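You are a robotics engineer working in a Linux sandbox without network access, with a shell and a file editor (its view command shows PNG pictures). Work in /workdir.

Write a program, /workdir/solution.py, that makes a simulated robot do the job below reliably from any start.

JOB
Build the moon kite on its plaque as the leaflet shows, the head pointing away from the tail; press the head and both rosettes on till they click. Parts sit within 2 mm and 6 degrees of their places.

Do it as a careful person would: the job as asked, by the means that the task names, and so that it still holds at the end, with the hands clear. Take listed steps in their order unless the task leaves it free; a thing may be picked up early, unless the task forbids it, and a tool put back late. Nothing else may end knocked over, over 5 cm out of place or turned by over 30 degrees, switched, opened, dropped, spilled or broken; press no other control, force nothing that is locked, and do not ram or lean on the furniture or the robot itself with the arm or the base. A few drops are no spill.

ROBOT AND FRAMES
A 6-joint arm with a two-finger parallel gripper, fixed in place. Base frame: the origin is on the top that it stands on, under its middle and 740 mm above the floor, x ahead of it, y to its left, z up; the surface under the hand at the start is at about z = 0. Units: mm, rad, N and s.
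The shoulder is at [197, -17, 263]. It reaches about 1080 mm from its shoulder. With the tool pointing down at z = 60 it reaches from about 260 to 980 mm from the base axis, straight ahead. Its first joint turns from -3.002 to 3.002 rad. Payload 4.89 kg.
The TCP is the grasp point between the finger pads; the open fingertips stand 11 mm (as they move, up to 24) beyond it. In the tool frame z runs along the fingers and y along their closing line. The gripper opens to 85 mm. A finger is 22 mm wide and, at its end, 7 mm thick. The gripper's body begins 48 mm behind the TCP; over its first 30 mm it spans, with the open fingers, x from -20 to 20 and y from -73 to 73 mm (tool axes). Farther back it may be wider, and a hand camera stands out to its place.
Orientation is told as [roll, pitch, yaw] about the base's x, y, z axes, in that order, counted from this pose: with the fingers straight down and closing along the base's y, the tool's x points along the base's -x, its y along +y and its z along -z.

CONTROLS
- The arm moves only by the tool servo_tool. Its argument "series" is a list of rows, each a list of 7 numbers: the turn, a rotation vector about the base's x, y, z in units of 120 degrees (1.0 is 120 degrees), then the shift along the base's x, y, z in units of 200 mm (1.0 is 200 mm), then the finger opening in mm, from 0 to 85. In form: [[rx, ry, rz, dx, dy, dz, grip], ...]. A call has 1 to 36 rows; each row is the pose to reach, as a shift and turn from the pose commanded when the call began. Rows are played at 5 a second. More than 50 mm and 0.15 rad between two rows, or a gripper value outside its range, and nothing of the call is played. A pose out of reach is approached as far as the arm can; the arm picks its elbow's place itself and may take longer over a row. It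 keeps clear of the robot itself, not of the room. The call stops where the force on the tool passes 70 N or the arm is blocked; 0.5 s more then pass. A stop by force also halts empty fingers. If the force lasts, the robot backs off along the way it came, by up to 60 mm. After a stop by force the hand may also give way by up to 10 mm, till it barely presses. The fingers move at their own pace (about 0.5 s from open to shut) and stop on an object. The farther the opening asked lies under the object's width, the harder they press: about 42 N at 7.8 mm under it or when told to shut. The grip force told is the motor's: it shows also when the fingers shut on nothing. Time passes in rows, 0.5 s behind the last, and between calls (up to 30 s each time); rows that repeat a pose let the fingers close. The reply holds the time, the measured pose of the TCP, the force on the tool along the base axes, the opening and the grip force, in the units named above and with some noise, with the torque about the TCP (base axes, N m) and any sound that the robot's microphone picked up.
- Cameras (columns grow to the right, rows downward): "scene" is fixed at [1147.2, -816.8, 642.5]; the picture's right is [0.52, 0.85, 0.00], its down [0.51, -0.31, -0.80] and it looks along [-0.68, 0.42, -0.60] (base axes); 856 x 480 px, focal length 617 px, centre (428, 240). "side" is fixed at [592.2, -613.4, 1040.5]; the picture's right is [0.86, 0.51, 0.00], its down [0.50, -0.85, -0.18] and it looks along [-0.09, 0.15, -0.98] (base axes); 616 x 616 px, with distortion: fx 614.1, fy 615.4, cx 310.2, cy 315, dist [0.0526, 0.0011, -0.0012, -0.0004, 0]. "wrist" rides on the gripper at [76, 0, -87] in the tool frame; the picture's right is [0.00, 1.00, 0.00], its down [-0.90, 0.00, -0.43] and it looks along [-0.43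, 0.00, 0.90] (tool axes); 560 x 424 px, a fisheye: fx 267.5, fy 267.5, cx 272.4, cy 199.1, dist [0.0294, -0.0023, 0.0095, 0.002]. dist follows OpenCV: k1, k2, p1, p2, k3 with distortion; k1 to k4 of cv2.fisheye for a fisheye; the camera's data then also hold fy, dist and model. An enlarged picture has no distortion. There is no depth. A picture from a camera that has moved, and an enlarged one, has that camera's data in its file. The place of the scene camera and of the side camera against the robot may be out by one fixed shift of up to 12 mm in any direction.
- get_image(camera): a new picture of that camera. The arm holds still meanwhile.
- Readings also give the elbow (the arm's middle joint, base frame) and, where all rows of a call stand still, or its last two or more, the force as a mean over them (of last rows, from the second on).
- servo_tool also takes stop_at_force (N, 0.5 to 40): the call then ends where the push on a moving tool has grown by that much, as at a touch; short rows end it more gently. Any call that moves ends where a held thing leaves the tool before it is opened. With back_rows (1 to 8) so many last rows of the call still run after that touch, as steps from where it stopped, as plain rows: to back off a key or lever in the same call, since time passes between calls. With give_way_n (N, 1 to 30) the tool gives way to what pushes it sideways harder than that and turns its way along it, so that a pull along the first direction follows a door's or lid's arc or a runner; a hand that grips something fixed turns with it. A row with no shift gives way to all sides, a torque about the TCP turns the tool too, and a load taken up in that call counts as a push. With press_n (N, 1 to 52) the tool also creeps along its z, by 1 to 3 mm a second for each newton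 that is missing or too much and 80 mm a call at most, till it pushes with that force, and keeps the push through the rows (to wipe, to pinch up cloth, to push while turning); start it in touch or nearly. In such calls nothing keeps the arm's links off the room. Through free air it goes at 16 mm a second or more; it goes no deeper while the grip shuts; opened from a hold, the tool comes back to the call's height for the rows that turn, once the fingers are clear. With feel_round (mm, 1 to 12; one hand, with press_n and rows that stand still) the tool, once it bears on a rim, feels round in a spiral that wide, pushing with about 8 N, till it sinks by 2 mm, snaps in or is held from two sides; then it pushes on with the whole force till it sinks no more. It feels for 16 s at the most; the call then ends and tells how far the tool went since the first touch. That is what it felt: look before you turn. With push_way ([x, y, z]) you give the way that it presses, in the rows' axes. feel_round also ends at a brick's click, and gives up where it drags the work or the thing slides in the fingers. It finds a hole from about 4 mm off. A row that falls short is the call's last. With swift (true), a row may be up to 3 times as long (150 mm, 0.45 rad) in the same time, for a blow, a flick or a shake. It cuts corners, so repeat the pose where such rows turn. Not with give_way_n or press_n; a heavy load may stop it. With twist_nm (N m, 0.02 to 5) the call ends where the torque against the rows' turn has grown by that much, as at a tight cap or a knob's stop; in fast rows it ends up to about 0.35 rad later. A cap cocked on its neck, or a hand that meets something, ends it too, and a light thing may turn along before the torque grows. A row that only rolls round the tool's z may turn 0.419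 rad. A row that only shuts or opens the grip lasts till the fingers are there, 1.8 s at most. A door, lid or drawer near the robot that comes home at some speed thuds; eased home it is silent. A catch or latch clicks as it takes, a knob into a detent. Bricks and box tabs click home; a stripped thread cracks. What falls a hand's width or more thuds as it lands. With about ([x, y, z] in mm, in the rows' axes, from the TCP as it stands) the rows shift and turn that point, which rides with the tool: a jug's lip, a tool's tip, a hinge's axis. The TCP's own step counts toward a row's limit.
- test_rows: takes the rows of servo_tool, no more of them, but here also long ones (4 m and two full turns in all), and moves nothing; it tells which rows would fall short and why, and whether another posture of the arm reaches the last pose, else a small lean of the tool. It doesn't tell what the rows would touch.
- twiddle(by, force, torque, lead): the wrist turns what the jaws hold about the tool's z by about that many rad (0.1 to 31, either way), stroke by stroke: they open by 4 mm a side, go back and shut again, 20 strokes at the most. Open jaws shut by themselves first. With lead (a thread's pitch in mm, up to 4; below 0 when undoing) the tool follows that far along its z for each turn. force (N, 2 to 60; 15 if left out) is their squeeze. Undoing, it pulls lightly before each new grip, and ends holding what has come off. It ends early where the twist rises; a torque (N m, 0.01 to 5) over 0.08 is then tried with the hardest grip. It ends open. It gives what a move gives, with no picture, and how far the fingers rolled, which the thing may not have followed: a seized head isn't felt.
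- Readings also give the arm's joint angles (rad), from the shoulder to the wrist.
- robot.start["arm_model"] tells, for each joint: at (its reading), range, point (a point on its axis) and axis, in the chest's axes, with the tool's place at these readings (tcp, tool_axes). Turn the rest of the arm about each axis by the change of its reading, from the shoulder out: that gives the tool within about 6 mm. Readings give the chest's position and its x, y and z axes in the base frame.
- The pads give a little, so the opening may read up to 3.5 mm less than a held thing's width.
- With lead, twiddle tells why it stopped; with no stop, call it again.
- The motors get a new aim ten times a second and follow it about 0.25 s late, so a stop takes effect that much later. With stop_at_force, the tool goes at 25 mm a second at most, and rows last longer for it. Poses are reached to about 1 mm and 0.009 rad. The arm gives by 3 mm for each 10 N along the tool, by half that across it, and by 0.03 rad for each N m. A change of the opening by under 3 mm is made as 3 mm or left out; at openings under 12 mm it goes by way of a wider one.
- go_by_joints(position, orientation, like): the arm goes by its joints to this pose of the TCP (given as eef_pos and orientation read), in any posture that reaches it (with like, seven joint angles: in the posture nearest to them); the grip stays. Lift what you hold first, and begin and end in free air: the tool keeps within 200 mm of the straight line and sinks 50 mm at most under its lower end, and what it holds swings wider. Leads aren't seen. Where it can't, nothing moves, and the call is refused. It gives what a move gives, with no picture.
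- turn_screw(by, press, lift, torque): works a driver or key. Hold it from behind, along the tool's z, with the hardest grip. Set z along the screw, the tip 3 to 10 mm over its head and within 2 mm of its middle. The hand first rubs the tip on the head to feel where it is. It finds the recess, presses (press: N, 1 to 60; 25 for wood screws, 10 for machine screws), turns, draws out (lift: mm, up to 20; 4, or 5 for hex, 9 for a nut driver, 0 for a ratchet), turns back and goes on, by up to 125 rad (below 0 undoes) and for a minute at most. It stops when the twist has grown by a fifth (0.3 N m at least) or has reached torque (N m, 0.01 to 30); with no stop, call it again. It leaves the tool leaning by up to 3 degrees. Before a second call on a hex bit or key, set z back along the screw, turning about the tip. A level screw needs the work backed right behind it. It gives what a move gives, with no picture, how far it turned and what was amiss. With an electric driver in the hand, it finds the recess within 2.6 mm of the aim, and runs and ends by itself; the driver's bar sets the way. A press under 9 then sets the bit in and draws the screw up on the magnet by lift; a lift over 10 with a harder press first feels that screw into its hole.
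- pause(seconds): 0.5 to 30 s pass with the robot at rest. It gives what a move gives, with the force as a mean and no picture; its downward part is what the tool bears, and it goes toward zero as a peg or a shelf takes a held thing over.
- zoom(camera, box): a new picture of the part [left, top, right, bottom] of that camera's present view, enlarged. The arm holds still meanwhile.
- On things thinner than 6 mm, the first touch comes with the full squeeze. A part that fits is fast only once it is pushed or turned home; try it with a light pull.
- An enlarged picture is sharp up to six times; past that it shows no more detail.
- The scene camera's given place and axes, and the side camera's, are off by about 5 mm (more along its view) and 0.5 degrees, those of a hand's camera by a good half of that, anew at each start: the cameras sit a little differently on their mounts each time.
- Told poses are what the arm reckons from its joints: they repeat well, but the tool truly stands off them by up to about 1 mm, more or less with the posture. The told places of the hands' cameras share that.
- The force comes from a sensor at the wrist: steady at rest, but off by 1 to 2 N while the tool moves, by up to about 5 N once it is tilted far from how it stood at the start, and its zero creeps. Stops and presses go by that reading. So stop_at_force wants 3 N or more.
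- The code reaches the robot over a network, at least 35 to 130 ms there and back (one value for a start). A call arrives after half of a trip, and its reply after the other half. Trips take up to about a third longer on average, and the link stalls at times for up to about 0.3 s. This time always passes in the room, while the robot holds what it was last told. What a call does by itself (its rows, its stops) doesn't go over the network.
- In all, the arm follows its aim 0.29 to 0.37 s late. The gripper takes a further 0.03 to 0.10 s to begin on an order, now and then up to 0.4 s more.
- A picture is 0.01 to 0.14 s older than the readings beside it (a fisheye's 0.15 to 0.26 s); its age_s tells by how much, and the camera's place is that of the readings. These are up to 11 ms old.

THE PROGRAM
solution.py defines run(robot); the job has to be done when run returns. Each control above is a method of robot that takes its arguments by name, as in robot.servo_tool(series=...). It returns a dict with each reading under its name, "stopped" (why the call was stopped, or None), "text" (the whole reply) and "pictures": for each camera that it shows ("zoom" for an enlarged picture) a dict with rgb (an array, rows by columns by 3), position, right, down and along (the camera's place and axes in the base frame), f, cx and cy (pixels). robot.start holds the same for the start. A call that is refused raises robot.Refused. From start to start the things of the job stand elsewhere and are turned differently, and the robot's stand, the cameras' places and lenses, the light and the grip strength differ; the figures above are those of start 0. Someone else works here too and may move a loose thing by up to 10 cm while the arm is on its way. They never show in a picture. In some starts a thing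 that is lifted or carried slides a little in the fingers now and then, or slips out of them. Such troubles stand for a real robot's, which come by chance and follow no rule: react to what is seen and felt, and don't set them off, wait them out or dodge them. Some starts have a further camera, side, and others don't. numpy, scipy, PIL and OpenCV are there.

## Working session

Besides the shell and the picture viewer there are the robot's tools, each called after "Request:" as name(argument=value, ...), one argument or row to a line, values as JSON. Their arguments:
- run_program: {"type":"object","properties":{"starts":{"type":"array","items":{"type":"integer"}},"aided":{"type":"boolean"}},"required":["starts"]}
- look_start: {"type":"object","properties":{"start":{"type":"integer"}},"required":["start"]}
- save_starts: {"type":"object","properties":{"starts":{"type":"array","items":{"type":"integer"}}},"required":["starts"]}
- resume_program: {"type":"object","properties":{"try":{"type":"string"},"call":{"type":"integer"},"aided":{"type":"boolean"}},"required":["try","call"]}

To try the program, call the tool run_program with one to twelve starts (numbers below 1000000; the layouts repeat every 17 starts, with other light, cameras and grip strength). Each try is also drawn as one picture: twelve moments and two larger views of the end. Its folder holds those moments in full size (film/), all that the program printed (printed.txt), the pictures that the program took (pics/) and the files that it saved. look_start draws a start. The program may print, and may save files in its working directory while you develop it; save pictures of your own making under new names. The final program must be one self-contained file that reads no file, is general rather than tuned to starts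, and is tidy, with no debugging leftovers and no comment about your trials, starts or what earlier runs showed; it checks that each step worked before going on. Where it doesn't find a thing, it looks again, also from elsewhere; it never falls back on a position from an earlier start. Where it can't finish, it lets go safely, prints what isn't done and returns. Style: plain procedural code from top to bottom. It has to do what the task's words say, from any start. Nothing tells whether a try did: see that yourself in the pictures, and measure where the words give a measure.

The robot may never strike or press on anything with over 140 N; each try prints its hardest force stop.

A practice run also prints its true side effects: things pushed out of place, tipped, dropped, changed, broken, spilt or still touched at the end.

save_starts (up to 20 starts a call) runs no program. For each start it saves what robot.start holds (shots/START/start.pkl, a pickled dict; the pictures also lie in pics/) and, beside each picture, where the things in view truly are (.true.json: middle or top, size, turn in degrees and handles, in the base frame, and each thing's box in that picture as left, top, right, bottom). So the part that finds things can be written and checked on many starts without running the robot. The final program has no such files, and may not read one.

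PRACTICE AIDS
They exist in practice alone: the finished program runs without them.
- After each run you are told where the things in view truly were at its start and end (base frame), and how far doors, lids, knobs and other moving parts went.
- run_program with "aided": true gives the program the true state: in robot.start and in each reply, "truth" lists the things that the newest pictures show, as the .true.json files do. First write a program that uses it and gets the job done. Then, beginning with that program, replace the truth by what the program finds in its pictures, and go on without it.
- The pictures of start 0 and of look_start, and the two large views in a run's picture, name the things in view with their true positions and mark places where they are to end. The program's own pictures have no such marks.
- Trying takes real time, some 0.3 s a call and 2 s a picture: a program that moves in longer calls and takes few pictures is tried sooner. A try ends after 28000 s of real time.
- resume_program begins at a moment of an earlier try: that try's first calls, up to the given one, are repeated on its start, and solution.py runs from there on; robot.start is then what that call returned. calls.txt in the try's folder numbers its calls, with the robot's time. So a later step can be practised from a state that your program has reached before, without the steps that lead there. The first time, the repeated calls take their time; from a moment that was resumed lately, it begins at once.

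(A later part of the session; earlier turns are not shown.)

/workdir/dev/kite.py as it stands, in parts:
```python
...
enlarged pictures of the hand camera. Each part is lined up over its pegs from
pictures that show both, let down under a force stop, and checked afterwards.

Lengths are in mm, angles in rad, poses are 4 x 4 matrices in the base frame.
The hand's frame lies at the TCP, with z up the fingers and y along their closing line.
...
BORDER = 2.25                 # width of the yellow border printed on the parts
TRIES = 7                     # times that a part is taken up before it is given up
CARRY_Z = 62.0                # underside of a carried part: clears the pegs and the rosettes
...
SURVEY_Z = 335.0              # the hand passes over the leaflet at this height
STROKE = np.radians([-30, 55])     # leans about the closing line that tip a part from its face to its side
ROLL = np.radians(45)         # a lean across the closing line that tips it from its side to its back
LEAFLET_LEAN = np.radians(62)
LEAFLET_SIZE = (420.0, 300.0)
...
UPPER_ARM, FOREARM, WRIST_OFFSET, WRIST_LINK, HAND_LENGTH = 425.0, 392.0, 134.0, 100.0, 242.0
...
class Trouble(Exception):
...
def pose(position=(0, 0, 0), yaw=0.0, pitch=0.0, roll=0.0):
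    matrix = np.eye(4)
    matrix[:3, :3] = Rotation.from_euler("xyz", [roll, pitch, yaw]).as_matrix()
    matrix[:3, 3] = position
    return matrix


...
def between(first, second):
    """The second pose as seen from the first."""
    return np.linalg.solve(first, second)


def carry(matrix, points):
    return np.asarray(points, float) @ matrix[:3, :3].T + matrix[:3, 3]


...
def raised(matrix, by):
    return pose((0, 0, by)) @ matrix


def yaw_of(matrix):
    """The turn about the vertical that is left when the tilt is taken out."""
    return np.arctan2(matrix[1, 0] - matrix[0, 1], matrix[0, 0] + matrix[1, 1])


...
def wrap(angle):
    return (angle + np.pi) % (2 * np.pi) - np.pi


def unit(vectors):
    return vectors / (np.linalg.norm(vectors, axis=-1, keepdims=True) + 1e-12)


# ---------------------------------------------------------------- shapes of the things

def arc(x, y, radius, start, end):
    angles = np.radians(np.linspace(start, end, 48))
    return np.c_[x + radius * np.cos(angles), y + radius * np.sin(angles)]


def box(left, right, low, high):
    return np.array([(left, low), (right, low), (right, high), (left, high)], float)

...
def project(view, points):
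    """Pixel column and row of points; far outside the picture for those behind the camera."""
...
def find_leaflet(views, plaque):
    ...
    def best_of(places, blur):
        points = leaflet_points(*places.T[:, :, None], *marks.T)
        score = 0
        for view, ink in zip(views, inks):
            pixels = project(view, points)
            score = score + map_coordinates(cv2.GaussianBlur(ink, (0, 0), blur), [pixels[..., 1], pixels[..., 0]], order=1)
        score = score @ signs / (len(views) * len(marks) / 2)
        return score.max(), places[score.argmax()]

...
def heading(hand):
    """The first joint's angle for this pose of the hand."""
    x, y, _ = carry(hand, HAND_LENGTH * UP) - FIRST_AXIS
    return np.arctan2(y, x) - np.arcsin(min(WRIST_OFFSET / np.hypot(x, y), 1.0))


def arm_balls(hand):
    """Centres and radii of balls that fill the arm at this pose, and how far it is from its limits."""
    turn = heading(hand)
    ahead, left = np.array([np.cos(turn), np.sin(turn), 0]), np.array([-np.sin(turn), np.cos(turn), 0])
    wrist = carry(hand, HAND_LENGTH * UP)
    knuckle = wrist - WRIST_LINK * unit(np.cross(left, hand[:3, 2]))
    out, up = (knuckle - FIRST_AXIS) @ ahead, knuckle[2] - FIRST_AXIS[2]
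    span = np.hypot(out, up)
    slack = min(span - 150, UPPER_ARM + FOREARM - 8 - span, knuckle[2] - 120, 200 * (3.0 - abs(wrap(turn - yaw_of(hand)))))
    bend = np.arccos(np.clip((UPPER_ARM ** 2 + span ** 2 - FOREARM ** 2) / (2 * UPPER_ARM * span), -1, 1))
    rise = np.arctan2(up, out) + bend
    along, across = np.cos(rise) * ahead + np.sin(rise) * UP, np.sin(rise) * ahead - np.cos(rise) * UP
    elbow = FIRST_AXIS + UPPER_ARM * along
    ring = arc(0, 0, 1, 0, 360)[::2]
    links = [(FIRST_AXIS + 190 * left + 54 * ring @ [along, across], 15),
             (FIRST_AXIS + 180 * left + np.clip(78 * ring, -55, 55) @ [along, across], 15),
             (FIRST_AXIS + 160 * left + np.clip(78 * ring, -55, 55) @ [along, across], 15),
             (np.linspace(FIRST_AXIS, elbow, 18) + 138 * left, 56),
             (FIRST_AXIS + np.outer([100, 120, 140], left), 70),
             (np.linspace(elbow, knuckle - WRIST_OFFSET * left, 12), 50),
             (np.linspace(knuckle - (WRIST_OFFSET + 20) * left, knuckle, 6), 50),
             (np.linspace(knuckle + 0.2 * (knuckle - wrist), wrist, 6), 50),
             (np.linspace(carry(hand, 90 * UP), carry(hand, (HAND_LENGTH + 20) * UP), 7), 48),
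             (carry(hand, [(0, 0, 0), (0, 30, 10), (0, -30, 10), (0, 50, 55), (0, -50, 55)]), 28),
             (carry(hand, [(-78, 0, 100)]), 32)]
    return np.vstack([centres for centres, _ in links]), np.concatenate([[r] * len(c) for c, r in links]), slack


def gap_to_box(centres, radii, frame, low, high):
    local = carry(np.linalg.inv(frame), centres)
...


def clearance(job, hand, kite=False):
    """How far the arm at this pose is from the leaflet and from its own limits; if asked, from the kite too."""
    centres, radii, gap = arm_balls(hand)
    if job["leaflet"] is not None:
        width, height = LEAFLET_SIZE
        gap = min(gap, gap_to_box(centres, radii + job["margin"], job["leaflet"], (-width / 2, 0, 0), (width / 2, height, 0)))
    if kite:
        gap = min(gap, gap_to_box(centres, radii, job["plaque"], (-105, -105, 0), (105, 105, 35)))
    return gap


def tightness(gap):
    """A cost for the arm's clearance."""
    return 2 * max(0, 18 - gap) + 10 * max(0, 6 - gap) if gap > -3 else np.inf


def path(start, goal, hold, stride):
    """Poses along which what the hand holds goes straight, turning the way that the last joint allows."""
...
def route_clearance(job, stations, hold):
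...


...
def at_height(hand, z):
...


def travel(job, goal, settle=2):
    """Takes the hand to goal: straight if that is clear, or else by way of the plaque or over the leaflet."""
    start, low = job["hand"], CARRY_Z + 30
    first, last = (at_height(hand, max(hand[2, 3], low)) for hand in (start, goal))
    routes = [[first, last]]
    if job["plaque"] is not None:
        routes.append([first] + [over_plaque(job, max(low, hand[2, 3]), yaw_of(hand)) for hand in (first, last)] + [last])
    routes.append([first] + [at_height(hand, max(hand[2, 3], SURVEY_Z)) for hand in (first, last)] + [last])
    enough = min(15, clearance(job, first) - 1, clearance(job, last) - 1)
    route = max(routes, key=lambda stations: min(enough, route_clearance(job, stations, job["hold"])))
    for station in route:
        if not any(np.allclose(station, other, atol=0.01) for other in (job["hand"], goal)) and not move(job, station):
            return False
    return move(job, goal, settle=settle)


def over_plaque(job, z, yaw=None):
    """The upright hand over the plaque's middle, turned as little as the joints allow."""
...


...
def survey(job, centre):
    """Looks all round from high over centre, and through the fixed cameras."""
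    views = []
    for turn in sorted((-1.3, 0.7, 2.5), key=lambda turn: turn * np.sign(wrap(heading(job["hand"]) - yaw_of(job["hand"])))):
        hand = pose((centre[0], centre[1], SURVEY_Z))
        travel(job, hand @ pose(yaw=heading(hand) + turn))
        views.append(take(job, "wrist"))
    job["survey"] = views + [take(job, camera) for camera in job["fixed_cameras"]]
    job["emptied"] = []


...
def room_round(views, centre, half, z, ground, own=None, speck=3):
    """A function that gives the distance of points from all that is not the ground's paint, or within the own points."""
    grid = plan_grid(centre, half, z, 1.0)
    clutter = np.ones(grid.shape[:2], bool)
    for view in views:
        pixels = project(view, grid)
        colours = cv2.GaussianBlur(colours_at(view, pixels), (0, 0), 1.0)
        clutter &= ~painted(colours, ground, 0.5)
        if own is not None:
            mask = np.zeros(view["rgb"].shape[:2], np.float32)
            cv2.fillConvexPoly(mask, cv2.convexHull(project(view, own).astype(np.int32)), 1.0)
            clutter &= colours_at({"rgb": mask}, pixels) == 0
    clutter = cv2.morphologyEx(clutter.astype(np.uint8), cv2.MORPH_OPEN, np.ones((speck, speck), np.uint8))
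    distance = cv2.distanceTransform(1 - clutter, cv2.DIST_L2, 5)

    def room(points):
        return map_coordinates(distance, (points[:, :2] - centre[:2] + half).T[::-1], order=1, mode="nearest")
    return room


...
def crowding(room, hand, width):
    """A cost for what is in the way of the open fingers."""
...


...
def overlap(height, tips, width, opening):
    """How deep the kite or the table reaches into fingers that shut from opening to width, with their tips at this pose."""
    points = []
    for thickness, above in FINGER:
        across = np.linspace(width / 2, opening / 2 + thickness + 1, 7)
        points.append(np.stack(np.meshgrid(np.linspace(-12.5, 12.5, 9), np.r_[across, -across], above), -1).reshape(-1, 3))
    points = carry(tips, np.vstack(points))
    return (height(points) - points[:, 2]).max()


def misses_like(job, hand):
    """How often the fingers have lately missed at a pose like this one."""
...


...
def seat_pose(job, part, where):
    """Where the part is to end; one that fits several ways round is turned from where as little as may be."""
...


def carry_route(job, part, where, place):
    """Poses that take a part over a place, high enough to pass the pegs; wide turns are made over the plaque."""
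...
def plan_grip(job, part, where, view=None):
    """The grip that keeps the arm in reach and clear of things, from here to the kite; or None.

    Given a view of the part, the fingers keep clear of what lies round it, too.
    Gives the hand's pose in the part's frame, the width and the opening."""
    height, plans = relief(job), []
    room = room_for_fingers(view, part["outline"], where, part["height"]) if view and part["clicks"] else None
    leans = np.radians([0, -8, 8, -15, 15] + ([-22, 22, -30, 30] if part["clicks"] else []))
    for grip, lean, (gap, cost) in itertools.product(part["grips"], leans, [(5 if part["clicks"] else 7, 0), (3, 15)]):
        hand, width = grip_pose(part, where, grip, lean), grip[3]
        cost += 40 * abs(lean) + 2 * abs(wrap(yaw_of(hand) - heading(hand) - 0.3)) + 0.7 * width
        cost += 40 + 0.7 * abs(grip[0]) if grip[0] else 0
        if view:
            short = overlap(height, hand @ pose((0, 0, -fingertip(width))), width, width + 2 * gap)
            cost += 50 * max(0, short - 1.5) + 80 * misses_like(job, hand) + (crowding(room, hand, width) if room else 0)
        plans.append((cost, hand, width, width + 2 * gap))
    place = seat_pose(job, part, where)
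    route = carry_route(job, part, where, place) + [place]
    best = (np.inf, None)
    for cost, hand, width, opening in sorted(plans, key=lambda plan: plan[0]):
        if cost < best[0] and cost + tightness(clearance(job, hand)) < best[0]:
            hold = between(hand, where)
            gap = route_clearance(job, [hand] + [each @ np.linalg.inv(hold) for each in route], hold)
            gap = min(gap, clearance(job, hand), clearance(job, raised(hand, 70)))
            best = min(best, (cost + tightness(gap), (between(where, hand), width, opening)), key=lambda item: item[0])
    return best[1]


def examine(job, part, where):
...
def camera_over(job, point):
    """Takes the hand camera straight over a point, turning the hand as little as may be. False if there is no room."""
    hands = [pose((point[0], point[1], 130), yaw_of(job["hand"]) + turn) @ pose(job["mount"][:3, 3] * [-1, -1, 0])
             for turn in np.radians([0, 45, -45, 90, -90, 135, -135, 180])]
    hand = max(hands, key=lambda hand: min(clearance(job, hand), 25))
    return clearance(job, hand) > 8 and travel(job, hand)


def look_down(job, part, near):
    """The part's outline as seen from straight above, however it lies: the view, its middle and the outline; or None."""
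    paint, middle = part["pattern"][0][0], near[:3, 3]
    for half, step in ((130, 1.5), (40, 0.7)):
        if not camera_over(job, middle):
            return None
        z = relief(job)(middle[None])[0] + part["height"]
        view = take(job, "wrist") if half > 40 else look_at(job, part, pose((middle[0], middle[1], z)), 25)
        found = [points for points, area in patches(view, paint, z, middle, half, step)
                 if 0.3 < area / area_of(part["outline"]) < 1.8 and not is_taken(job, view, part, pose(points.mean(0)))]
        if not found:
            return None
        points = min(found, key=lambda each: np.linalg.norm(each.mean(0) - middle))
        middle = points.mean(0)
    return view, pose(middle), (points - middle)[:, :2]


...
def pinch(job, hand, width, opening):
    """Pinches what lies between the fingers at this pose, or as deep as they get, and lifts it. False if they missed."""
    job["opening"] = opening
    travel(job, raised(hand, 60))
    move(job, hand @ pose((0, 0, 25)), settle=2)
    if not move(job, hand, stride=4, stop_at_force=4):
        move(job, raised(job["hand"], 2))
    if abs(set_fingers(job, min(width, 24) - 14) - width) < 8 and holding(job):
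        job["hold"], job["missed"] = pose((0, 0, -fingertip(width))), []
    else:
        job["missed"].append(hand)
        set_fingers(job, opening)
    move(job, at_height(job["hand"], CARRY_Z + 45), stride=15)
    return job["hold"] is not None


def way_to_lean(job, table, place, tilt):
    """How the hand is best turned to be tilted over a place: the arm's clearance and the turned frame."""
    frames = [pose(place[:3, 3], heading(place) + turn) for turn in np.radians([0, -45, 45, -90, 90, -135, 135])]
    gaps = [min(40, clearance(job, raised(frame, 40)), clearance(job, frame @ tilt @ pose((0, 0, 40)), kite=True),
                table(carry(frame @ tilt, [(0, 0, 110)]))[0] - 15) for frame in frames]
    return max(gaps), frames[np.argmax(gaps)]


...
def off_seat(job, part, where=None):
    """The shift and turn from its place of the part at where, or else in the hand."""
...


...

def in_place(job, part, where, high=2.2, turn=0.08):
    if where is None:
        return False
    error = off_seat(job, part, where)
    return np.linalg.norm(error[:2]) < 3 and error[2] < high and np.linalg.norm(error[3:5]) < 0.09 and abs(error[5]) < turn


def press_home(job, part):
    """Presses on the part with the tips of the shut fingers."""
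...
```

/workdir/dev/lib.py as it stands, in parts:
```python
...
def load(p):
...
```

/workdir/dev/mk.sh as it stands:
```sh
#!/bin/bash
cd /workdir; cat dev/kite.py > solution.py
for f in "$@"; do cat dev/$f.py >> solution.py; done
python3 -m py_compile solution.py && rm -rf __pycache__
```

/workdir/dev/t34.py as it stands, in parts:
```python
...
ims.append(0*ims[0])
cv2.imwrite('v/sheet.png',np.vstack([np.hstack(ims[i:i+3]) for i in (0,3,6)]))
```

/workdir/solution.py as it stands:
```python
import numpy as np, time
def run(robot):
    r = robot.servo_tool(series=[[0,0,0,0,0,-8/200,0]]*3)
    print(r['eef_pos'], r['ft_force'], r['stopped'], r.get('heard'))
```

View /workdir/runs/020_start105/film.png

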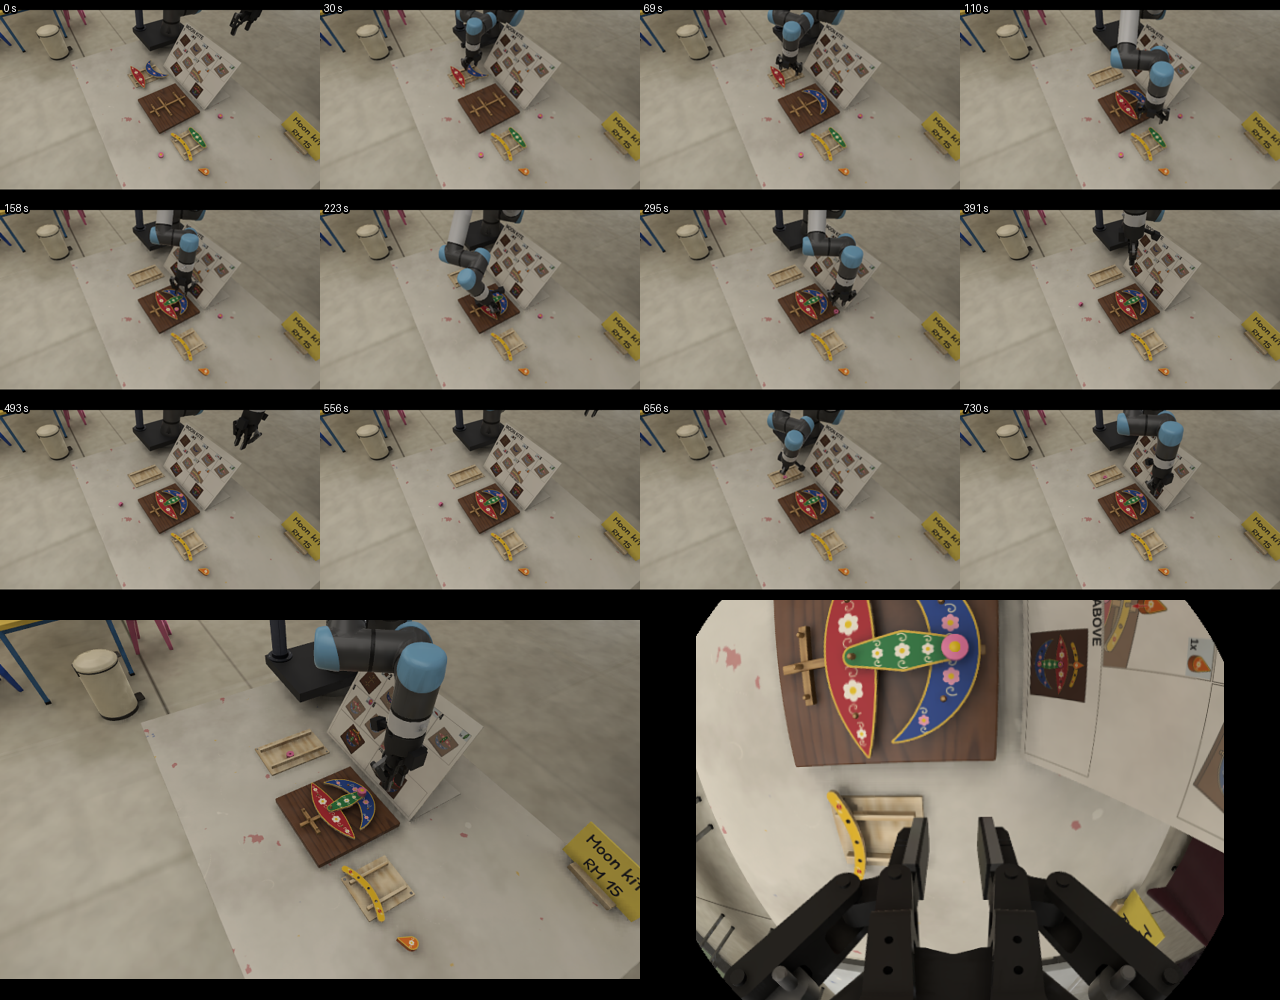

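```bash
cd /workdir; grep -E "^< find_leaflet|mount error" runs/020_start105/log.txt; grep -h -B0 "leant" runs/0[12]*/log.txt | cut -c1-60,200-400 | head; grep -l leant runs/0*/log.txt; cat > dev/t41.py <<'E'
import sys; sys.path.insert(0,'dev')
import numpy as np, re, kite as K
from scipy.spatial.transform import Rotation
def leaflet(run):
    l=[l for l in open(run+'/log.txt') if l.startswith('< find_leaflet')][-1]
    v=[float(x) for x in re.findall(r'-?\d+\.\d+',l)[:6]]
    return K.pose(v[:3],*np.radians(v[5:2:-1]))
import glob
for f in sorted(glob.glob('runs/0[012]*/log.txt')):
    run=f[:-8]
    try: job={'leaflet':leaflet(run),'margin':0}
    except Exception: continue
    best=[]
    for l in open(f):
        m=re.search(r't\d+ \[([^\]]+)\] \[([^\]]+)\]',l)
        if m:
            p=[float(x) for x in m.group(1).split(',')]; r=[float(x) for x in m.group(2).split(',')]
            h=K.pose(p,r[2],r[1],r[0]); c,rad,sl=K.arm_balls(h)
            loc=K.carry(np.linalg.inv(job['leaflet']),c); d=np.linalg.norm(loc-np.clip(loc,(-210,0,0),(210,300,0)),axis=1)-rad
            best.append((round(d.min(),1),int(d.argmin()),loc[d.argmin()].round().tolist(),l.split()[0],re.search(r'leant.*',l).group(0)[-12:] if 'leant' in l else ''))
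    best.sort()
    if best and (best[0][0]<8 or any(b[4] for b in best)): print(run,best[0],[b for b in best if b[4]][:3])
E
python3 dev/t41.py
```

```text
< find_leaflet (460.66 -167.70 0.00 | 62.00 0.00 1.49) cpu 0.8
mount error [ 0.7  -2.44  1.46 -0.16 -0.24  0.5 ] plaque (559.30 -322.77 0.00 | 0.00 0.00 -179.49)
< find_leaflet (461.80 -167.27 0.00 | 62.00 0.00 0.80) cpu 0.9
  c292 servo_tool 12 {'stop_at_force': 4} t425 [408.6, -551.m leant on something, up to 5 N
--
  c236 servo_tool 2  t361 [359.8, -523.5, 64.1] [0.003, 0.0,
--
  c238 servo_tool 12 {'stop_at_force': 4} t365 [359.4, -523.arm leant on something, up to 8 N
--
  c316 servo_tool 8 {'stop_at_force': 4} t473 [343.1, -559.9
--
  c198 servo_tool 12 {'stop_at_force': 4} t312 [419.7, -542.er arm leant on something, up to 5 N
runs/007_start3/log.txt
runs/015_start113/log.txt
runs/017_start122/log.txt
runs/020_start105/log.txt
runs/007_start3 (np.float64(-5.0), 84, [-73.0, 349.0, 13.0], 'c178', 'ps so far: 4') [(np.float64(-5.0), 84, [-73.0, 349.0, 13.0], 'c178', 'ps so far: 4'), (np.float64(-4.1), 83, [-95.0, 351.0, 7.0], 'c183', 'measured one'), (np.float64(-2.5), 84, [-73.0, 352.0, 11.0], 'c170', 'measured one')]
runs/009_start3 (np.float64(6.4), 28, [-209.0, 317.0, -13.0], 'c48', '') []
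runs/010_start8 (np.float64(5.9), 9, [-230.0, 244.0, 6.0], 'c24', '') []
runs/011_start11 (np.float64(2.9), 28, [-215.0, 311.0, -13.0], 'c47', '') []
runs/012_start105 (np.float64(6.6), 28, [-208.0, 317.0, -14.0], 'c60', '') []
runs/012_start110 (np.float64(5.9), 8, [-230.0, 273.0, 7.0], 'c1', '') []
runs/014_start113 (np.float64(6.0), 28, [-213.0, 313.0, -16.0], 'c44', '') []
runs/015_start113 (np.float64(-9.6), 6, [-214.0, 288.0, -3.0], 'c338', '') [(np.float64(0.9), 27, [-212.0, 307.0, -14.0], 'c292', 'g, up to 5 N')]
runs/015_start122 (np.float64(-10.9), 5, [-202.0, 304.0, -2.0], 'c648', '') []
runs/017_start110 (np.float64(6.2), 8, [-230.0, 273.0, 8.0], 'c1', '') []
runs/017_start113 (np.float64(4.3), 28, [-215.0, 312.0, -14.0], 'c47', '') []
runs/017_start122 (np.float64(-9.8), 27, [-206.0, 305.0, 0.0], 'c316', 'g, up to 5 N') [(np.float64(-9.8), 27, [-206.0, 305.0, 0.0], 'c316', 'g, up to 5 N'), (np.float64(-3.5), 27, [-205.0, 309.0, -6.0], 'c238', 'g, up to 8 N'), (np.float64(0.7), 27, [-205.0, 315.0, -4.0], 'c236', 'g, up to 4 N')]
runs/018_start127 (np.float64(5.7), 9, [-230.0, 248.0, 4.0], 'c17', '') []
runs/018_start130 (np.float64(1.6), 28, [-216.0, 311.0, -11.0], 'c69', '') []
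runs/019_start127 (np.float64(6.8), 5, [-231.0, 270.0, 5.0], 'c216', '') []
runs/019_start130 (np.float64(1.7), 28, [-216.0, 311.0, -11.0], 'c69', '') []
runs/020_start105 (np.float64(6.1), 51, [-222.0, 308.0, -15.0], 'c199', '') [(np.float64(6.2), 51, [-222.0, 308.0, -15.0], 'c198', 'g, up to 5 N')]
runs/020_start110 (np.float64(6.1), 6, [-231.0, 263.0, 3.0], 'c106', '') []
runs/020_start113 (np.float64(3.5), 28, [-213.0, 312.0, -14.0], 'c56', '') []
```

```bash
cd /workdir; cat > dev/t42.py <<'E'
import sys; sys.path.insert(0,'dev')
import numpy as np, kite as K
job={'leaflet':K.pose((461.8,-167.27,0),np.radians(.8),0,np.radians(62)),'margin':0,'plaque':K.pose((559.3,-322.8,0),np.radians(-179.5))}
table=lambda p: np.full(len(p),200.)
tilts=(K.pose(pitch=K.STROKE[1]),K.pose(roll=K.ROLL),K.pose(roll=-K.ROLL))
for y in (-522,-542,-562,-582,-602):
  out=[]
  for x in (419,459,499,539,579,619,659,699):
    p=K.pose((x,y,0)); p=K.pose((x,y,0),K.heading(p))
    out.append('%3.0f/%3.0f'%(min(K.way_to_lean(job,table,p,t)[0] for t in tilts),K.clearance(job,K.raised(p,25))))
  print(y,out)
E
python3 dev/t42.py
```

```text
-522 [' -2/  8', ' -3/ 16', ' -6/ 26', ' -6/ 26', ' -1/ 25', ' -3/ 23', '  3/ 19', '-12/ 14']
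-542 ['  6/  6', '  9/ 14', ' -5/ 23', ' -3/ 22', '  5/ 21', '  6/ 19', ' -7/ 14', '-15/  8']
-562 ['  4/  4', ' 10/ 13', '  9/ 20', '  9/ 18', '  7/ 17', ' -2/ 15', '-10/  9', '-17/  3']
-582 ['  3/  4', ' 11/ 12', '  9/ 16', '  5/ 15', ' -1/ 13', ' -8/ 10', '-12/  4', '-18/ -3']
-602 ['  3/  3', '  5/ 11', '  3/ 13', ' -2/ 11', ' -6/  9', '-10/  5', '-13/ -2', '-18/-10']
```

```bash
cd /workdir; python3 - <<'E'
import re
s=open('dev/kite.py').read()
def rep(a,b):
    global s
    assert s.count(a)==1,(s.count(a),a)
    s=s.replace(a,b)

rep('''pictures that show both, let down under a force stop, and checked afterwards.
''','''pictures that show both, let down under a force stop, and checked afterwards.
A part that slips out is looked for, freed or turned face up, and fetched again.
''')
rep('''TRIES = 7                     # times''','''TRIES = 7                     # times''')
rep('''STROKE = np.radians([-30, 55])     # leans about the closing line that tip a part from its face to its side
ROLL = np.radians(45)         # a lean across the closing line that tips it from its side to its back
LEAFLET_LEAN''','''STROKE = np.radians([-30, 55])   # leans about the closing line that tip a small part from its face to its side
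ROLL = np.radians(45)         # a lean across the closing line that tips it from its side to its back

LEAFLET_LEAN''')
rep('''def unit(vectors):
    return vectors / (np.linalg.norm(vectors, axis=-1, keepdims=True) + 1e-12)
''','''def unit(vectors):
    return vectors / (np.linalg.norm(vectors, axis=-1, keepdims=True) + 1e-12)


def cheapest(choices, surcharge):
    """Of pairs of a cost and a choice, the choice that costs least with its surcharge; None if all are ruled out."""
    least, best = np.inf, None
    for cost, choice in sorted(choices, key=lambda pair: pair[0]):
        total = cost + surcharge(choice) if cost < least else np.inf
        if total < least:
            least, best = total, choice
    return best
''')
rep('''            pixels = project(view, points)
            score = score + map_coordinates(cv2.GaussianBlur(ink, (0, 0), blur), [pixels[..., 1], pixels[..., 0]], order=1)
''','''            columns, rows = np.moveaxis(project(view, points), -1, 0)
            score = score + map_coordinates(cv2.GaussianBlur(ink, (0, 0), blur), [rows, columns], order=1)
''')
rep('''    slack = min(span - 150, UPPER_ARM + FOREARM - 8 - span, knuckle[2] - 120, 200 * (3.0 - abs(wrap(turn - yaw_of(hand)))))
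''','''    last_joint = abs(wrap(turn - yaw_of(hand)))
    slack = min(span - 150, UPPER_ARM + FOREARM - 8 - span, knuckle[2] - 120, 200 * (3.0 - last_joint))
''')
rep('''        width, height = LEAFLET_SIZE
        gap = min(gap, gap_to_box(centres, radii + job["margin"], job["leaflet"], (-width / 2, 0, 0), (width / 2, height, 0)))
''','''        half, height = LEAFLET_SIZE[0] / 2, LEAFLET_SIZE[1]
        gap = min(gap, gap_to_box(centres, radii + job["margin"], job["leaflet"], (-half, 0, 0), (half, height, 0)))
''')
rep('''        routes.append([first] + [over_plaque(job, max(low, hand[2, 3]), yaw_of(hand)) for hand in (first, last)] + [last])
    routes.append([first] + [at_height(hand, max(hand[2, 3], SURVEY_Z)) for hand in (first, last)] + [last])
''','''        routes.append([first, *(over_plaque(job, hand[2, 3], yaw_of(hand)) for hand in (first, last)), last])
    routes.append([first, *(at_height(hand, max(hand[2, 3], SURVEY_Z)) for hand in (first, last)), last])
''')
rep('''    views = []
    for turn in sorted((-1.3, 0.7, 2.5), key=lambda turn: turn * np.sign(wrap(heading(job["hand"]) - yaw_of(job["hand"])))):
''','''    views, way = [], np.sign(wrap(heading(job["hand"]) - yaw_of(job["hand"])))
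    for turn in sorted((-1.3, 0.7, 2.5), key=lambda turn: turn * way):
''')
rep('''    """A function that gives the distance of points from all that is not the ground's paint, or within the own points."""
''','''    """A function that gives the distance of points from whatever lies on the ground, bar the thing with own points."""
''')
rep('''    """How deep the kite or the table reaches into fingers that shut from opening to width, with their tips at this pose."""
''','''    """How deep the kite or the table reaches into fingers that shut from opening to width at this pose of the tips."""
''')
rep('''        points.append(np.stack(np.meshgrid(np.linspace(-12.5, 12.5, 9), np.r_[across, -across], above), -1).reshape(-1, 3))
''','''        grid = np.meshgrid(np.linspace(-12.5, 12.5, 9), np.r_[across, -across], above)
        points.append(np.stack(grid, -1).reshape(-1, 3))
''')
rep('''            cost += 50 * max(0, short - 1.5) + 80 * misses_like(job, hand) + (crowding(room, hand, width) if room else 0)
        plans.append((cost, hand, width, width + 2 * gap))
    place = seat_pose(job, part, where)
    route = carry_route(job, part, where, place) + [place]
    best = (np.inf, None)
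    for cost, hand, width, opening in sorted(plans, key=lambda plan: plan[0]):
        if cost < best[0] and cost + tightness(clearance(job, hand)) < best[0]:
            hold = between(hand, where)
            gap = route_clearance(job, [hand] + [each @ np.linalg.inv(hold) for each in route], hold)
            gap = min(gap, clearance(job, hand), clearance(job, raised(hand, 70)))
            best = min(best, (cost + tightness(gap), (between(where, hand), width, opening)), key=lambda item: item[0])
    return best[1]
''','''            cost += 50 * max(0, short - 1.5) + 80 * misses_like(job, hand)
            cost += crowding(room, hand, width) if room else 0
        plans.append((cost, (between(where, hand), width, width + 2 * gap)))
    place = seat_pose(job, part, where)
    route = [where, *carry_route(job, part, where, place), place]

    def surcharge(plan):
        gap = clearance_down_to(job, where @ plan[0])
        if tightness(gap) < np.inf:
            gap = min(gap, route_clearance(job, [each @ plan[0] for each in route], np.linalg.inv(plan[0])))
        return tightness(gap)
    return cheapest(plans, surcharge)
''')
rep('''def tightness(gap):
    """A cost for the arm's clearance."""
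''','''def clearance_down_to(job, hand):
    """The clearance of the arm as it comes down to this pose."""
    return min(clearance(job, hand), clearance(job, raised(hand, 70)))


def tightness(gap):
    """A cost for the arm's clearance."""
''')
rep('''        plans.append((cost, hand, width, width + 2 * gap))
    for _, hand, width, opening in sorted(plans, key=lambda plan: plan[0]):
        if min(clearance(job, hand), clearance(job, raised(hand, 70))) > 8:
            return hand, width, opening
    return None
''','''        plans.append((cost, (hand, width, width + 2 * gap)))
    return cheapest(plans, lambda plan: tightness(clearance_down_to(job, plan[0]) - 4))
''')
rep('''    gaps = [min(40, clearance(job, raised(frame, 40)), clearance(job, frame @ tilt @ pose((0, 0, 40)), kite=True),
''','''    gaps = [min(40, clearance(job, raised(frame, 25)), clearance(job, frame @ tilt @ pose((0, 0, 40)), kite=True),
''')
rep('''    best = (np.inf, None)
    for cost, point in sorted(zip(costs, points), key=lambda item: item[0]):
        place = pose(point, heading(pose(point)))
        gap = min(way_to_lean(job, table, place, tilt)[0] for tilt in tilts) if cost < best[0] else -1
        if gap > 5:
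            gap = min(gap, route_clearance(job, [over_plaque(job, 110, yaw_of(place)), raised(place, 110)], None))
        if gap > 5:
            best = min(best, (cost + 8 * max(0, 22 - gap), place), key=lambda item: item[0])
    return best[1]
''','''
    def surcharge(place):
        gap = min(way_to_lean(job, table, place, tilt)[0] for tilt in tilts)
        if gap > 5:
            gap = min(gap, route_clearance(job, [over_plaque(job, 110, yaw_of(place)), raised(place, 110)], None))
        return 8 * max(0, 22 - gap) if gap > 5 else np.inf
    return cheapest(zip(costs, [pose(point, heading(pose(point))) for point in points]), surcharge)
''')
rep('''    """Takes the hand camera straight over a point, turning the hand as little as may be. False if there is no room."""''',
    '''    """Takes the hand camera straight over a point, turning as little as may be. False if there is no room."""''')
rep('''    """The part's outline as seen from straight above, however it lies: the view, its middle and the outline; or None."""''',
    '''    """Looks at the part from straight above, however it lies. Gives the view, its middle and its points; or None."""''')
rep('''    """Pinches what lies between the fingers at this pose, or as deep as they get, and lifts it. False if they missed."""''',
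    '''    """Pinches what lies between the fingers at this pose, or as deep as they get, and lifts it. False at a miss."""''')
open('dev/kite.py','w').write(s)
E
awk 'length>120{print FILENAME":"NR": "$0}' dev/kite.py; python3 -m pyflakes dev/kite.py 2>&1 | head; python3 - <<'E'
import ast,re
s=open('/workdir/dev/kite.py').read(); t=ast.parse(s)
for n in t.body:
    names=[n.name] if isinstance(n,(ast.FunctionDef,ast.ClassDef)) else [x.id for tt in getattr(n,'targets',[]) for x in ast.walk(tt) if isinstance(x,ast.Name)]
    for k in names:
        c=len(re.findall(r'\b'+k+r'\b',s))
        if c<2: print('unused',k)
E
```

```text
dev/kite.py:1399:     return np.linalg.norm(error[:2]) < 3 and error[2] < high and np.linalg.norm(error[3:5]) < 0.09 and abs(error[5]) < turn
python3.13: No module named pyflakes
```

```bash
cd /workdir; python3 - <<'E'
s=open('dev/kite.py').read()
a='''def in_place(job, part, where, high=2.2, turn=0.08):
    if where is None:
        return False
    error = off_seat(job, part, where)
    return np.linalg.norm(error[:2]) < 3 and error[2] < high and np.linalg.norm(error[3:5]) < 0.09 and abs(error[5]) < turn
'''
b='''def in_place(job, part, where, high=2.2, turn=0.08):
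    """Whether the part, seen at where, is level on its pegs, no higher and no more turned than this."""
    if where is None:
        return False
    error = off_seat(job, part, where)
    aside, tilt = np.linalg.norm(error[:2]), np.linalg.norm(error[3:5])
    return aside < 3 and tilt < 0.09 and error[2] < high and abs(error[5]) < turn
'''
assert a in s
open('dev/kite.py','w').write(s.replace(a,b))
E
cat > dev/crooked.py <<'E'


# ======== experiment: put the head on crooked ========
_put_on=put_on
def put_on(job, part):
    if part['name']=='head':
        rng=np.random.default_rng(int(abs(job['plaque'][0,3])*1000)); a=rng.uniform(7,18)*rng.choice([-1,1]); print('crooked by %.1f'%a)
        part=dict(part,seat=part['seat']@pose(yaw=np.radians(a)))
    return _put_on(job,part)
_st=straighten
def straighten(job,part,where):
    print('straighten from %.1f'%np.degrees(off_seat(job,part,where)[5])); _st(job,part,where)
E
dev/mk.sh debug crooked
```

```text
(no output)
```

Request:
run_program(
  starts=[105,113,110,100,125,107],
)

```text
start 105: the program ran to its end; ended at 312 s after 214 calls; force stops 0; side effects: none; picture: runs/024_start105/film.png
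truly, at the start (base frame, mm): kite plaque middle [560.0, -323.0, 26.0], turned -179.0 degrees; crescent tail middle [280.0, -258.0, 21.0], turned 8.0 degrees; kite wing middle [280.0, -366.0, 21.0], turned -2.0 degrees; humming bow middle [790.0, -387.0, 21.0], turned 2.0 degrees; waist piece middle [790.0, -305.0, 21.0], turned 92.0 degrees; rosette middle [776.0, -493.0, 7.0], turned -88.0 degrees; rosette middle [748.0, -118.0, 7.0], turned -67.0 degrees; kite head middle [927.0, -371.0, 7.0], turned 131.0 degrees; leaflet middle [463.0, -73.0, 133.0], turned 1.0 degrees
truly, at the end (base frame, mm): kite plaque middle [560.0, -323.0, 26.0], turned -179.0 degrees; crescent tail middle [559.0, -265.0, 33.0], turned -180.0 degrees; kite wing middle [560.0, -347.0, 33.0], turned -179.0 degrees; humming bow middle [560.0, -398.0, 33.0], turned -179.0 degrees; waist piece middle [559.0, -292.0, 39.0], turned -179.0 degrees; rosette middle [559.0, -243.0, 49.0], turned -87.0 degrees; rosette middle [560.0, -341.0, 49.0], turned -68.0 degrees; kite head middle [560.0, -416.0, 43.0], turned -180.0 degrees; leaflet middle [463.0, -73.0, 133.0], turned 1.0 degrees
crooked by -10.7
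straighten from -10.7
The kite is built.
n: fetch 8, put_on False 1, descents 7, survey 1, press_home 0, snaps 3, stops 3, leant 0, lost 0 {' snap'}

start 113: the program ran to its end; ended at 298 s after 217 calls; force stops 0; side effects: none; picture: runs/024_start113/film.png
truly, at the start (base frame, mm): kite plaque middle [549.0, -331.0, 26.0], turned -2.0 degrees; crescent tail middle [277.0, -302.0, 21.0], turned 2.0 degrees; kite wing middle [267.0, -407.0, 21.0], turned 1.0 degrees; humming bow middle [790.0, -437.0, 21.0], turned 2.0 degrees; waist piece middle [790.0, -367.0, 21.0], turned 92.0 degrees; rosette middle [751.0, -297.0, 7.0], turned -8.0 degrees; rosette middle [702.0, -526.0, 7.0], turned -176.0 degrees; kite head middle [919.0, -400.0, 7.0], turned 110.0 degrees; leaflet middle [476.0, -42.0, 133.0], turned 7.0 degrees
truly, at the end (base frame, mm): kite plaque middle [549.0, -331.0, 26.0], turned -2.0 degrees; crescent tail middle [547.0, -390.0, 33.0], turned -2.0 degrees; kite wing middle [550.0, -307.0, 33.0], turned -2.0 degrees; humming bow middle [551.0, -257.0, 33.0], turned -2.0 degrees; waist piece middle [548.0, -363.0, 39.0], turned 178.0 degrees; rosette middle [547.0, -411.0, 49.0], turned -8.0 degrees; rosette middle [549.0, -313.0, 49.0], turned -177.0 degrees; kite head middle [552.0, -239.0, 43.0], turned -2.0 degrees; leaflet middle [476.0, -42.0, 133.0], turned 7.0 degrees
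crooked by -17.8
straighten from -17.5
The kite is built.
n: fetch 7, put_on False 0, descents 9, survey 1, press_home 1, snaps 3, stops 3, leant 0, lost 0 {' snap'}

start 110: the program ran to its end; ended at 279 s after 207 calls; force stops 0; side effects: none; picture: runs/024_start110/film.png
truly, at the start (base frame, mm): kite plaque middle [548.0, -279.0, 26.0], turned 3.0 degrees; crescent tail middle [281.0, -237.0, 21.0], turned 8.0 degrees; kite wing middle [280.0, -366.0, 21.0], turned -2.0 degrees; humming bow middle [790.0, -387.0, 21.0], turned 2.0 degrees; waist piece middle [790.0, -317.0, 21.0], turned 92.0 degrees; rosette middle [762.0, -483.0, 7.0], turned 98.0 degrees; rosette middle [431.0, -457.0, 7.0], turned 92.0 degrees; kite head middle [791.0, -178.0, 7.0], turned 76.0 degrees; leaflet middle [482.0, 4.0, 133.0], turned -2.0 degrees
truly, at the end (base frame, mm): kite plaque middle [548.0, -279.0, 26.0], turned 3.0 degrees; crescent tail middle [551.0, -338.0, 33.0], turned 3.0 degrees; kite wing middle [547.0, -255.0, 33.0], turned 3.0 degrees; humming bow middle [545.0, -204.0, 33.0], turned 3.0 degrees; waist piece middle [550.0, -310.0, 39.0], turned 3.0 degrees; rosette middle [547.0, -261.0, 49.0], turned 98.0 degrees; rosette middle [552.0, -359.0, 49.0], turned 92.0 degrees; kite head middle [544.0, -186.0, 43.0], turned 3.0 degrees; leaflet middle [482.0, 4.0, 133.0], turned -2.0 degrees
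crooked by 8.5
straighten from 8.9
The kite is built.
n: fetch 8, put_on False 1, descents 7, survey 1, press_home 0, snaps 3, stops 2, leant 0, lost 0 {' snap'}

start 100: the program ran to its end; ended at 277 s after 205 calls; force stops 0; side effects: none; picture: runs/024_start100/film.png
truly, at the start (base frame, mm): kite plaque middle [543.0, -308.0, 26.0], turned 4.0 degrees; crescent tail middle [287.0, -296.0, 21.0], turned 1.0 degrees; kite wing middle [280.0, -416.0, 21.0], turned -2.0 degrees; humming bow middle [790.0, -437.0, 21.0], turned 2.0 degrees; waist piece middle [790.0, -367.0, 21.0], turned 92.0 degrees; rosette middle [870.0, -275.0, 7.0], turned -14.0 degrees; rosette middle [752.0, -275.0, 7.0], turned -144.0 degrees; kite head middle [655.0, -539.0, 7.0], turned 112.0 degrees; leaflet middle [496.0, -18.0, 133.0], turned 0.0 degrees
truly, at the end (base frame, mm): kite plaque middle [543.0, -307.0, 26.0], turned 4.0 degrees; crescent tail middle [547.0, -366.0, 33.0], turned 4.0 degrees; kite wing middle [542.0, -284.0, 33.0], turned 4.0 degrees; humming bow middle [539.0, -233.0, 33.0], turned 4.0 degrees; waist piece middle [545.0, -339.0, 39.0], turned 4.0 degrees; rosette middle [542.0, -289.0, 49.0], turned -14.0 degrees; rosette middle [548.0, -387.0, 49.0], turned -143.0 degrees; kite head middle [537.0, -215.0, 43.0], turned 4.0 degrees; leaflet middle [496.0, -18.0, 133.0], turned 0.0 degrees
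crooked by -15.4
straighten from -15.7
The kite is built.
n: fetch 7, put_on False 0, descents 8, survey 1, press_home 1, snaps 3, stops 2, leant 0, lost 0 {' snap'}

start 125: the program ran to its end; ended at 298 s after 211 calls; force stops 0; side effects: none; picture: runs/024_start125/film.png
truly, at the start (base frame, mm): kite plaque middle [549.0, -370.0, 26.0], turned -7.0 degrees; crescent tail middle [286.0, -291.0, 21.0], turned -5.0 degrees; kite wing middle [280.0, -416.0, 21.0], turned -2.0 degrees; humming bow middle [790.0, -437.0, 21.0], turned 2.0 degrees; waist piece middle [790.0, -367.0, 21.0], turned 92.0 degrees; rosette middle [860.0, -289.0, 7.0], turned 127.0 degrees; rosette middle [902.0, -184.0, 7.0], turned -21.0 degrees; kite head middle [784.0, -211.0, 7.0], turned -126.0 degrees; leaflet middle [600.0, -58.0, 133.0], turned -3.0 degrees
truly, at the end (base frame, mm): kite plaque middle [549.0, -370.0, 26.0], turned -7.0 degrees; crescent tail middle [541.0, -428.0, 33.0], turned -8.0 degrees; kite wing middle [552.0, -346.0, 33.0], turned -7.0 degrees; humming bow middle [559.0, -296.0, 33.0], turned -7.0 degrees; waist piece middle [545.0, -401.0, 39.0], turned 172.0 degrees; rosette middle [539.0, -449.0, 49.0], turned 127.0 degrees; rosette middle [551.0, -352.0, 49.0], turned -22.0 degrees; kite head middle [561.0, -278.0, 43.0], turned -7.0 degrees; leaflet middle [600.0, -58.0, 133.0], turned -3.0 degrees
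crooked by -8.9
straighten from -9.5
The kite is built.
n: fetch 7, put_on False 0, descents 8, survey 1, press_home 1, snaps 3, stops 2, leant 0, lost 0 {' snap'}

start 107: the program ran to its end; ended at 305 s after 209 calls; force stops 0; side effects: none; picture: runs/024_start107/film.png
truly, at the start (base frame, mm): kite plaque middle [501.0, -319.0, 26.0], turned -175.0 degrees; crescent tail middle [224.0, -238.0, 21.0], turned 6.0 degrees; kite wing middle [230.0, -366.0, 21.0], turned -2.0 degrees; humming bow middle [740.0, -387.0, 21.0], turned 2.0 degrees; waist piece middle [740.0, -317.0, 21.0], turned 92.0 degrees; rosette middle [664.0, -230.0, 7.0], turned 44.0 degrees; rosette middle [668.0, -315.0, 7.0], turned 157.0 degrees; kite head middle [808.0, -112.0, 7.0], turned 4.0 degrees; leaflet middle [514.0, 18.0, 133.0], turned -3.0 degrees
truly, at the end (base frame, mm): kite plaque middle [501.0, -319.0, 26.0], turned -175.0 degrees; crescent tail middle [496.0, -260.0, 33.0], turned -174.0 degrees; kite wing middle [503.0, -342.0, 33.0], turned -175.0 degrees; humming bow middle [508.0, -394.0, 33.0], turned -175.0 degrees; waist piece middle [498.0, -288.0, 39.0], turned 5.0 degrees; rosette middle [502.0, -337.0, 49.0], turned 45.0 degrees; rosette middle [493.0, -239.0, 49.0], turned 157.0 degrees; kite head middle [509.0, -411.0, 43.0], turned -175.0 degrees; leaflet middle [514.0, 18.0, 133.0], turned -3.0 degrees
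crooked by -8.3
straighten from -8.1
The kite is built.
n: fetch 7, put_on False 0, descents 7, survey 1, press_home 0, snaps 3, stops 1, leant 0, lost 0 {' snap'}
```

```bash
cd /workdir; cp dev/kite.py dev/kite_v8.py; python3 - <<'E'
import pickle,glob,cv2,numpy as np
ims=[]
for f in sorted(glob.glob('runs/005_start*/out.pkl')):
    d=pickle.load(open(f,'rb'))
    for it in d[0]:
        if 'leaf' in it[0]:
            im=it[2]['rgb'][...,::-1]; k=660/max(im.shape[:2]); im=cv2.resize(im,None,fx=k,fy=k,interpolation=cv2.INTER_CUBIC)
            c=np.zeros((520,660,3),np.uint8); h=min(520,im.shape[0]); c[:h,:im.shape[1]]=im[:h]; cv2.putText(c,f.split('/')[1][4:],(3,20),0,.7,(0,0,255),2); ims.append(c); break
print(len(ims))
ims=ims[:6]
cv2.imwrite('v/sheet.png',np.vstack([np.hstack(ims[i:i+2]) for i in range(0,len(ims),2)]))
E
```

```text
8
```

View /workdir/v/sheet.png

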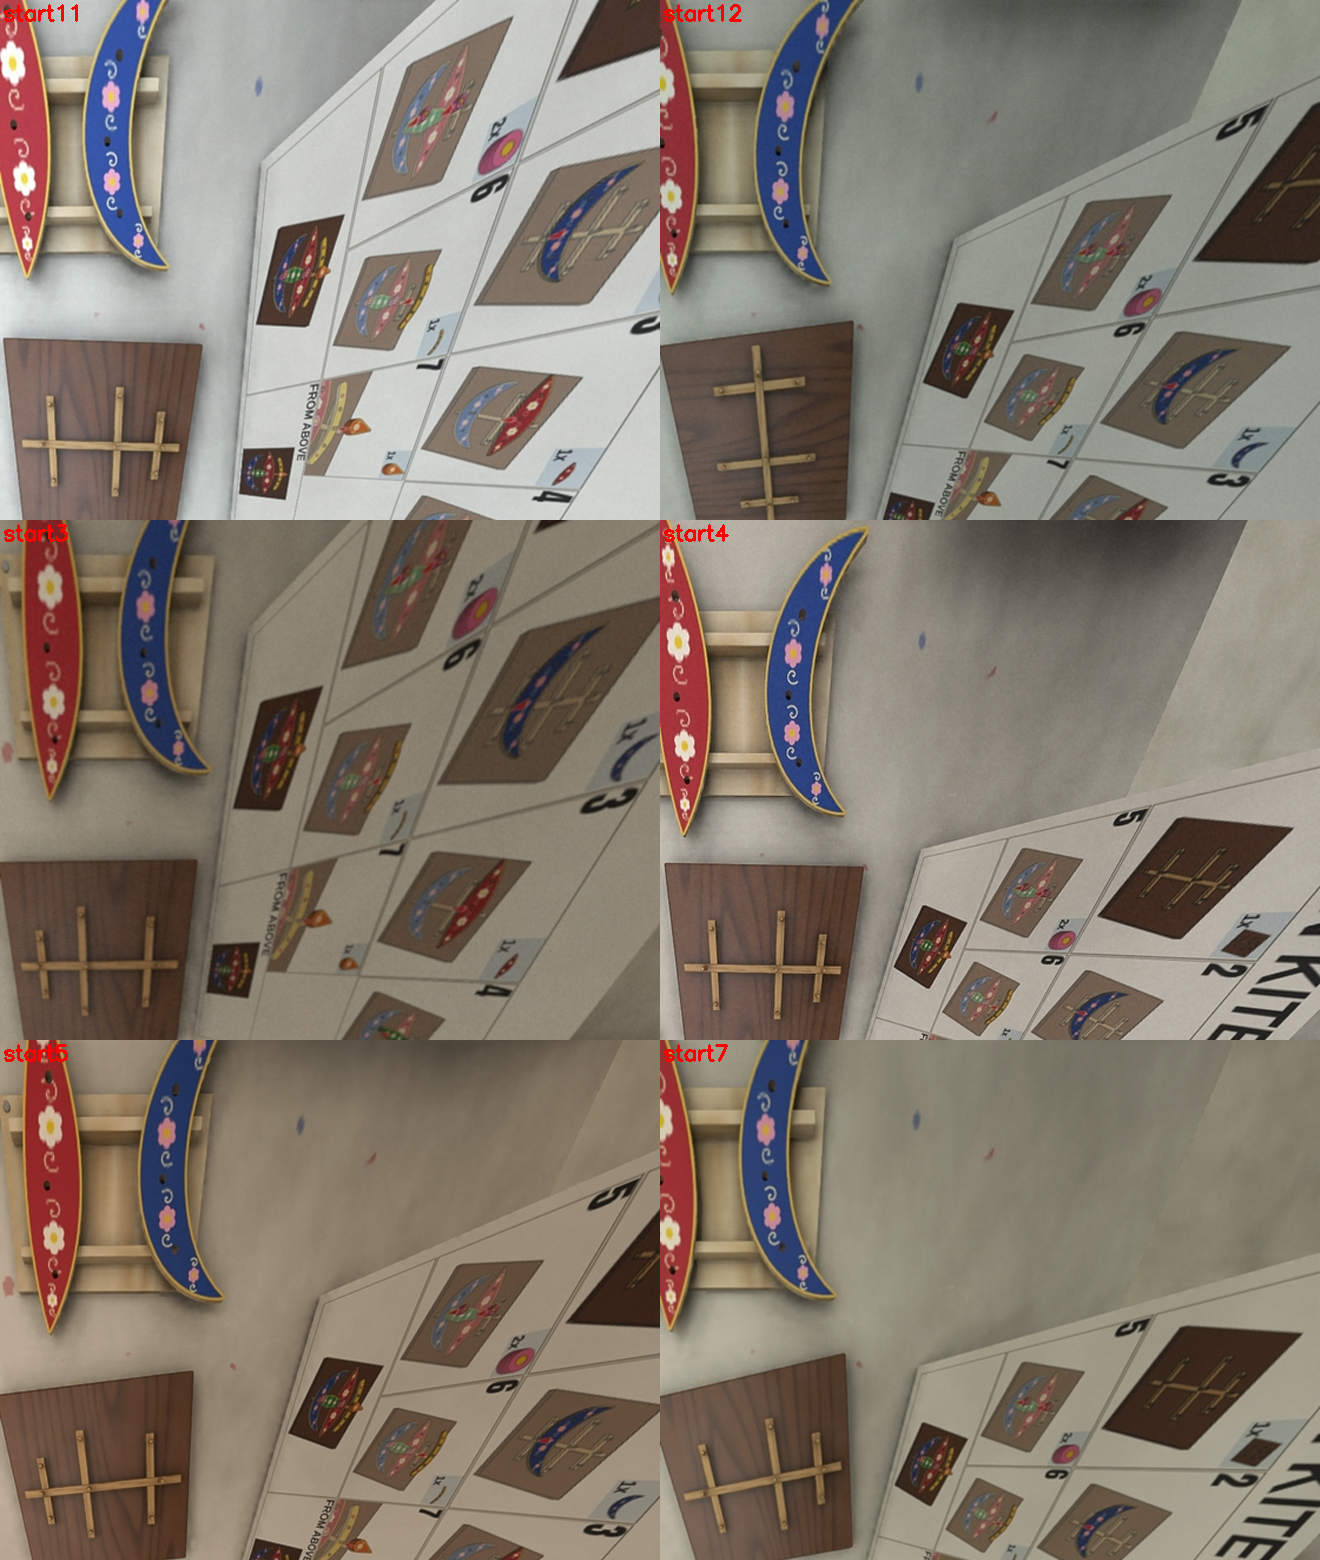

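```bash
cd /workdir; dev/mk.sh debug
```

```text
(no output)
```

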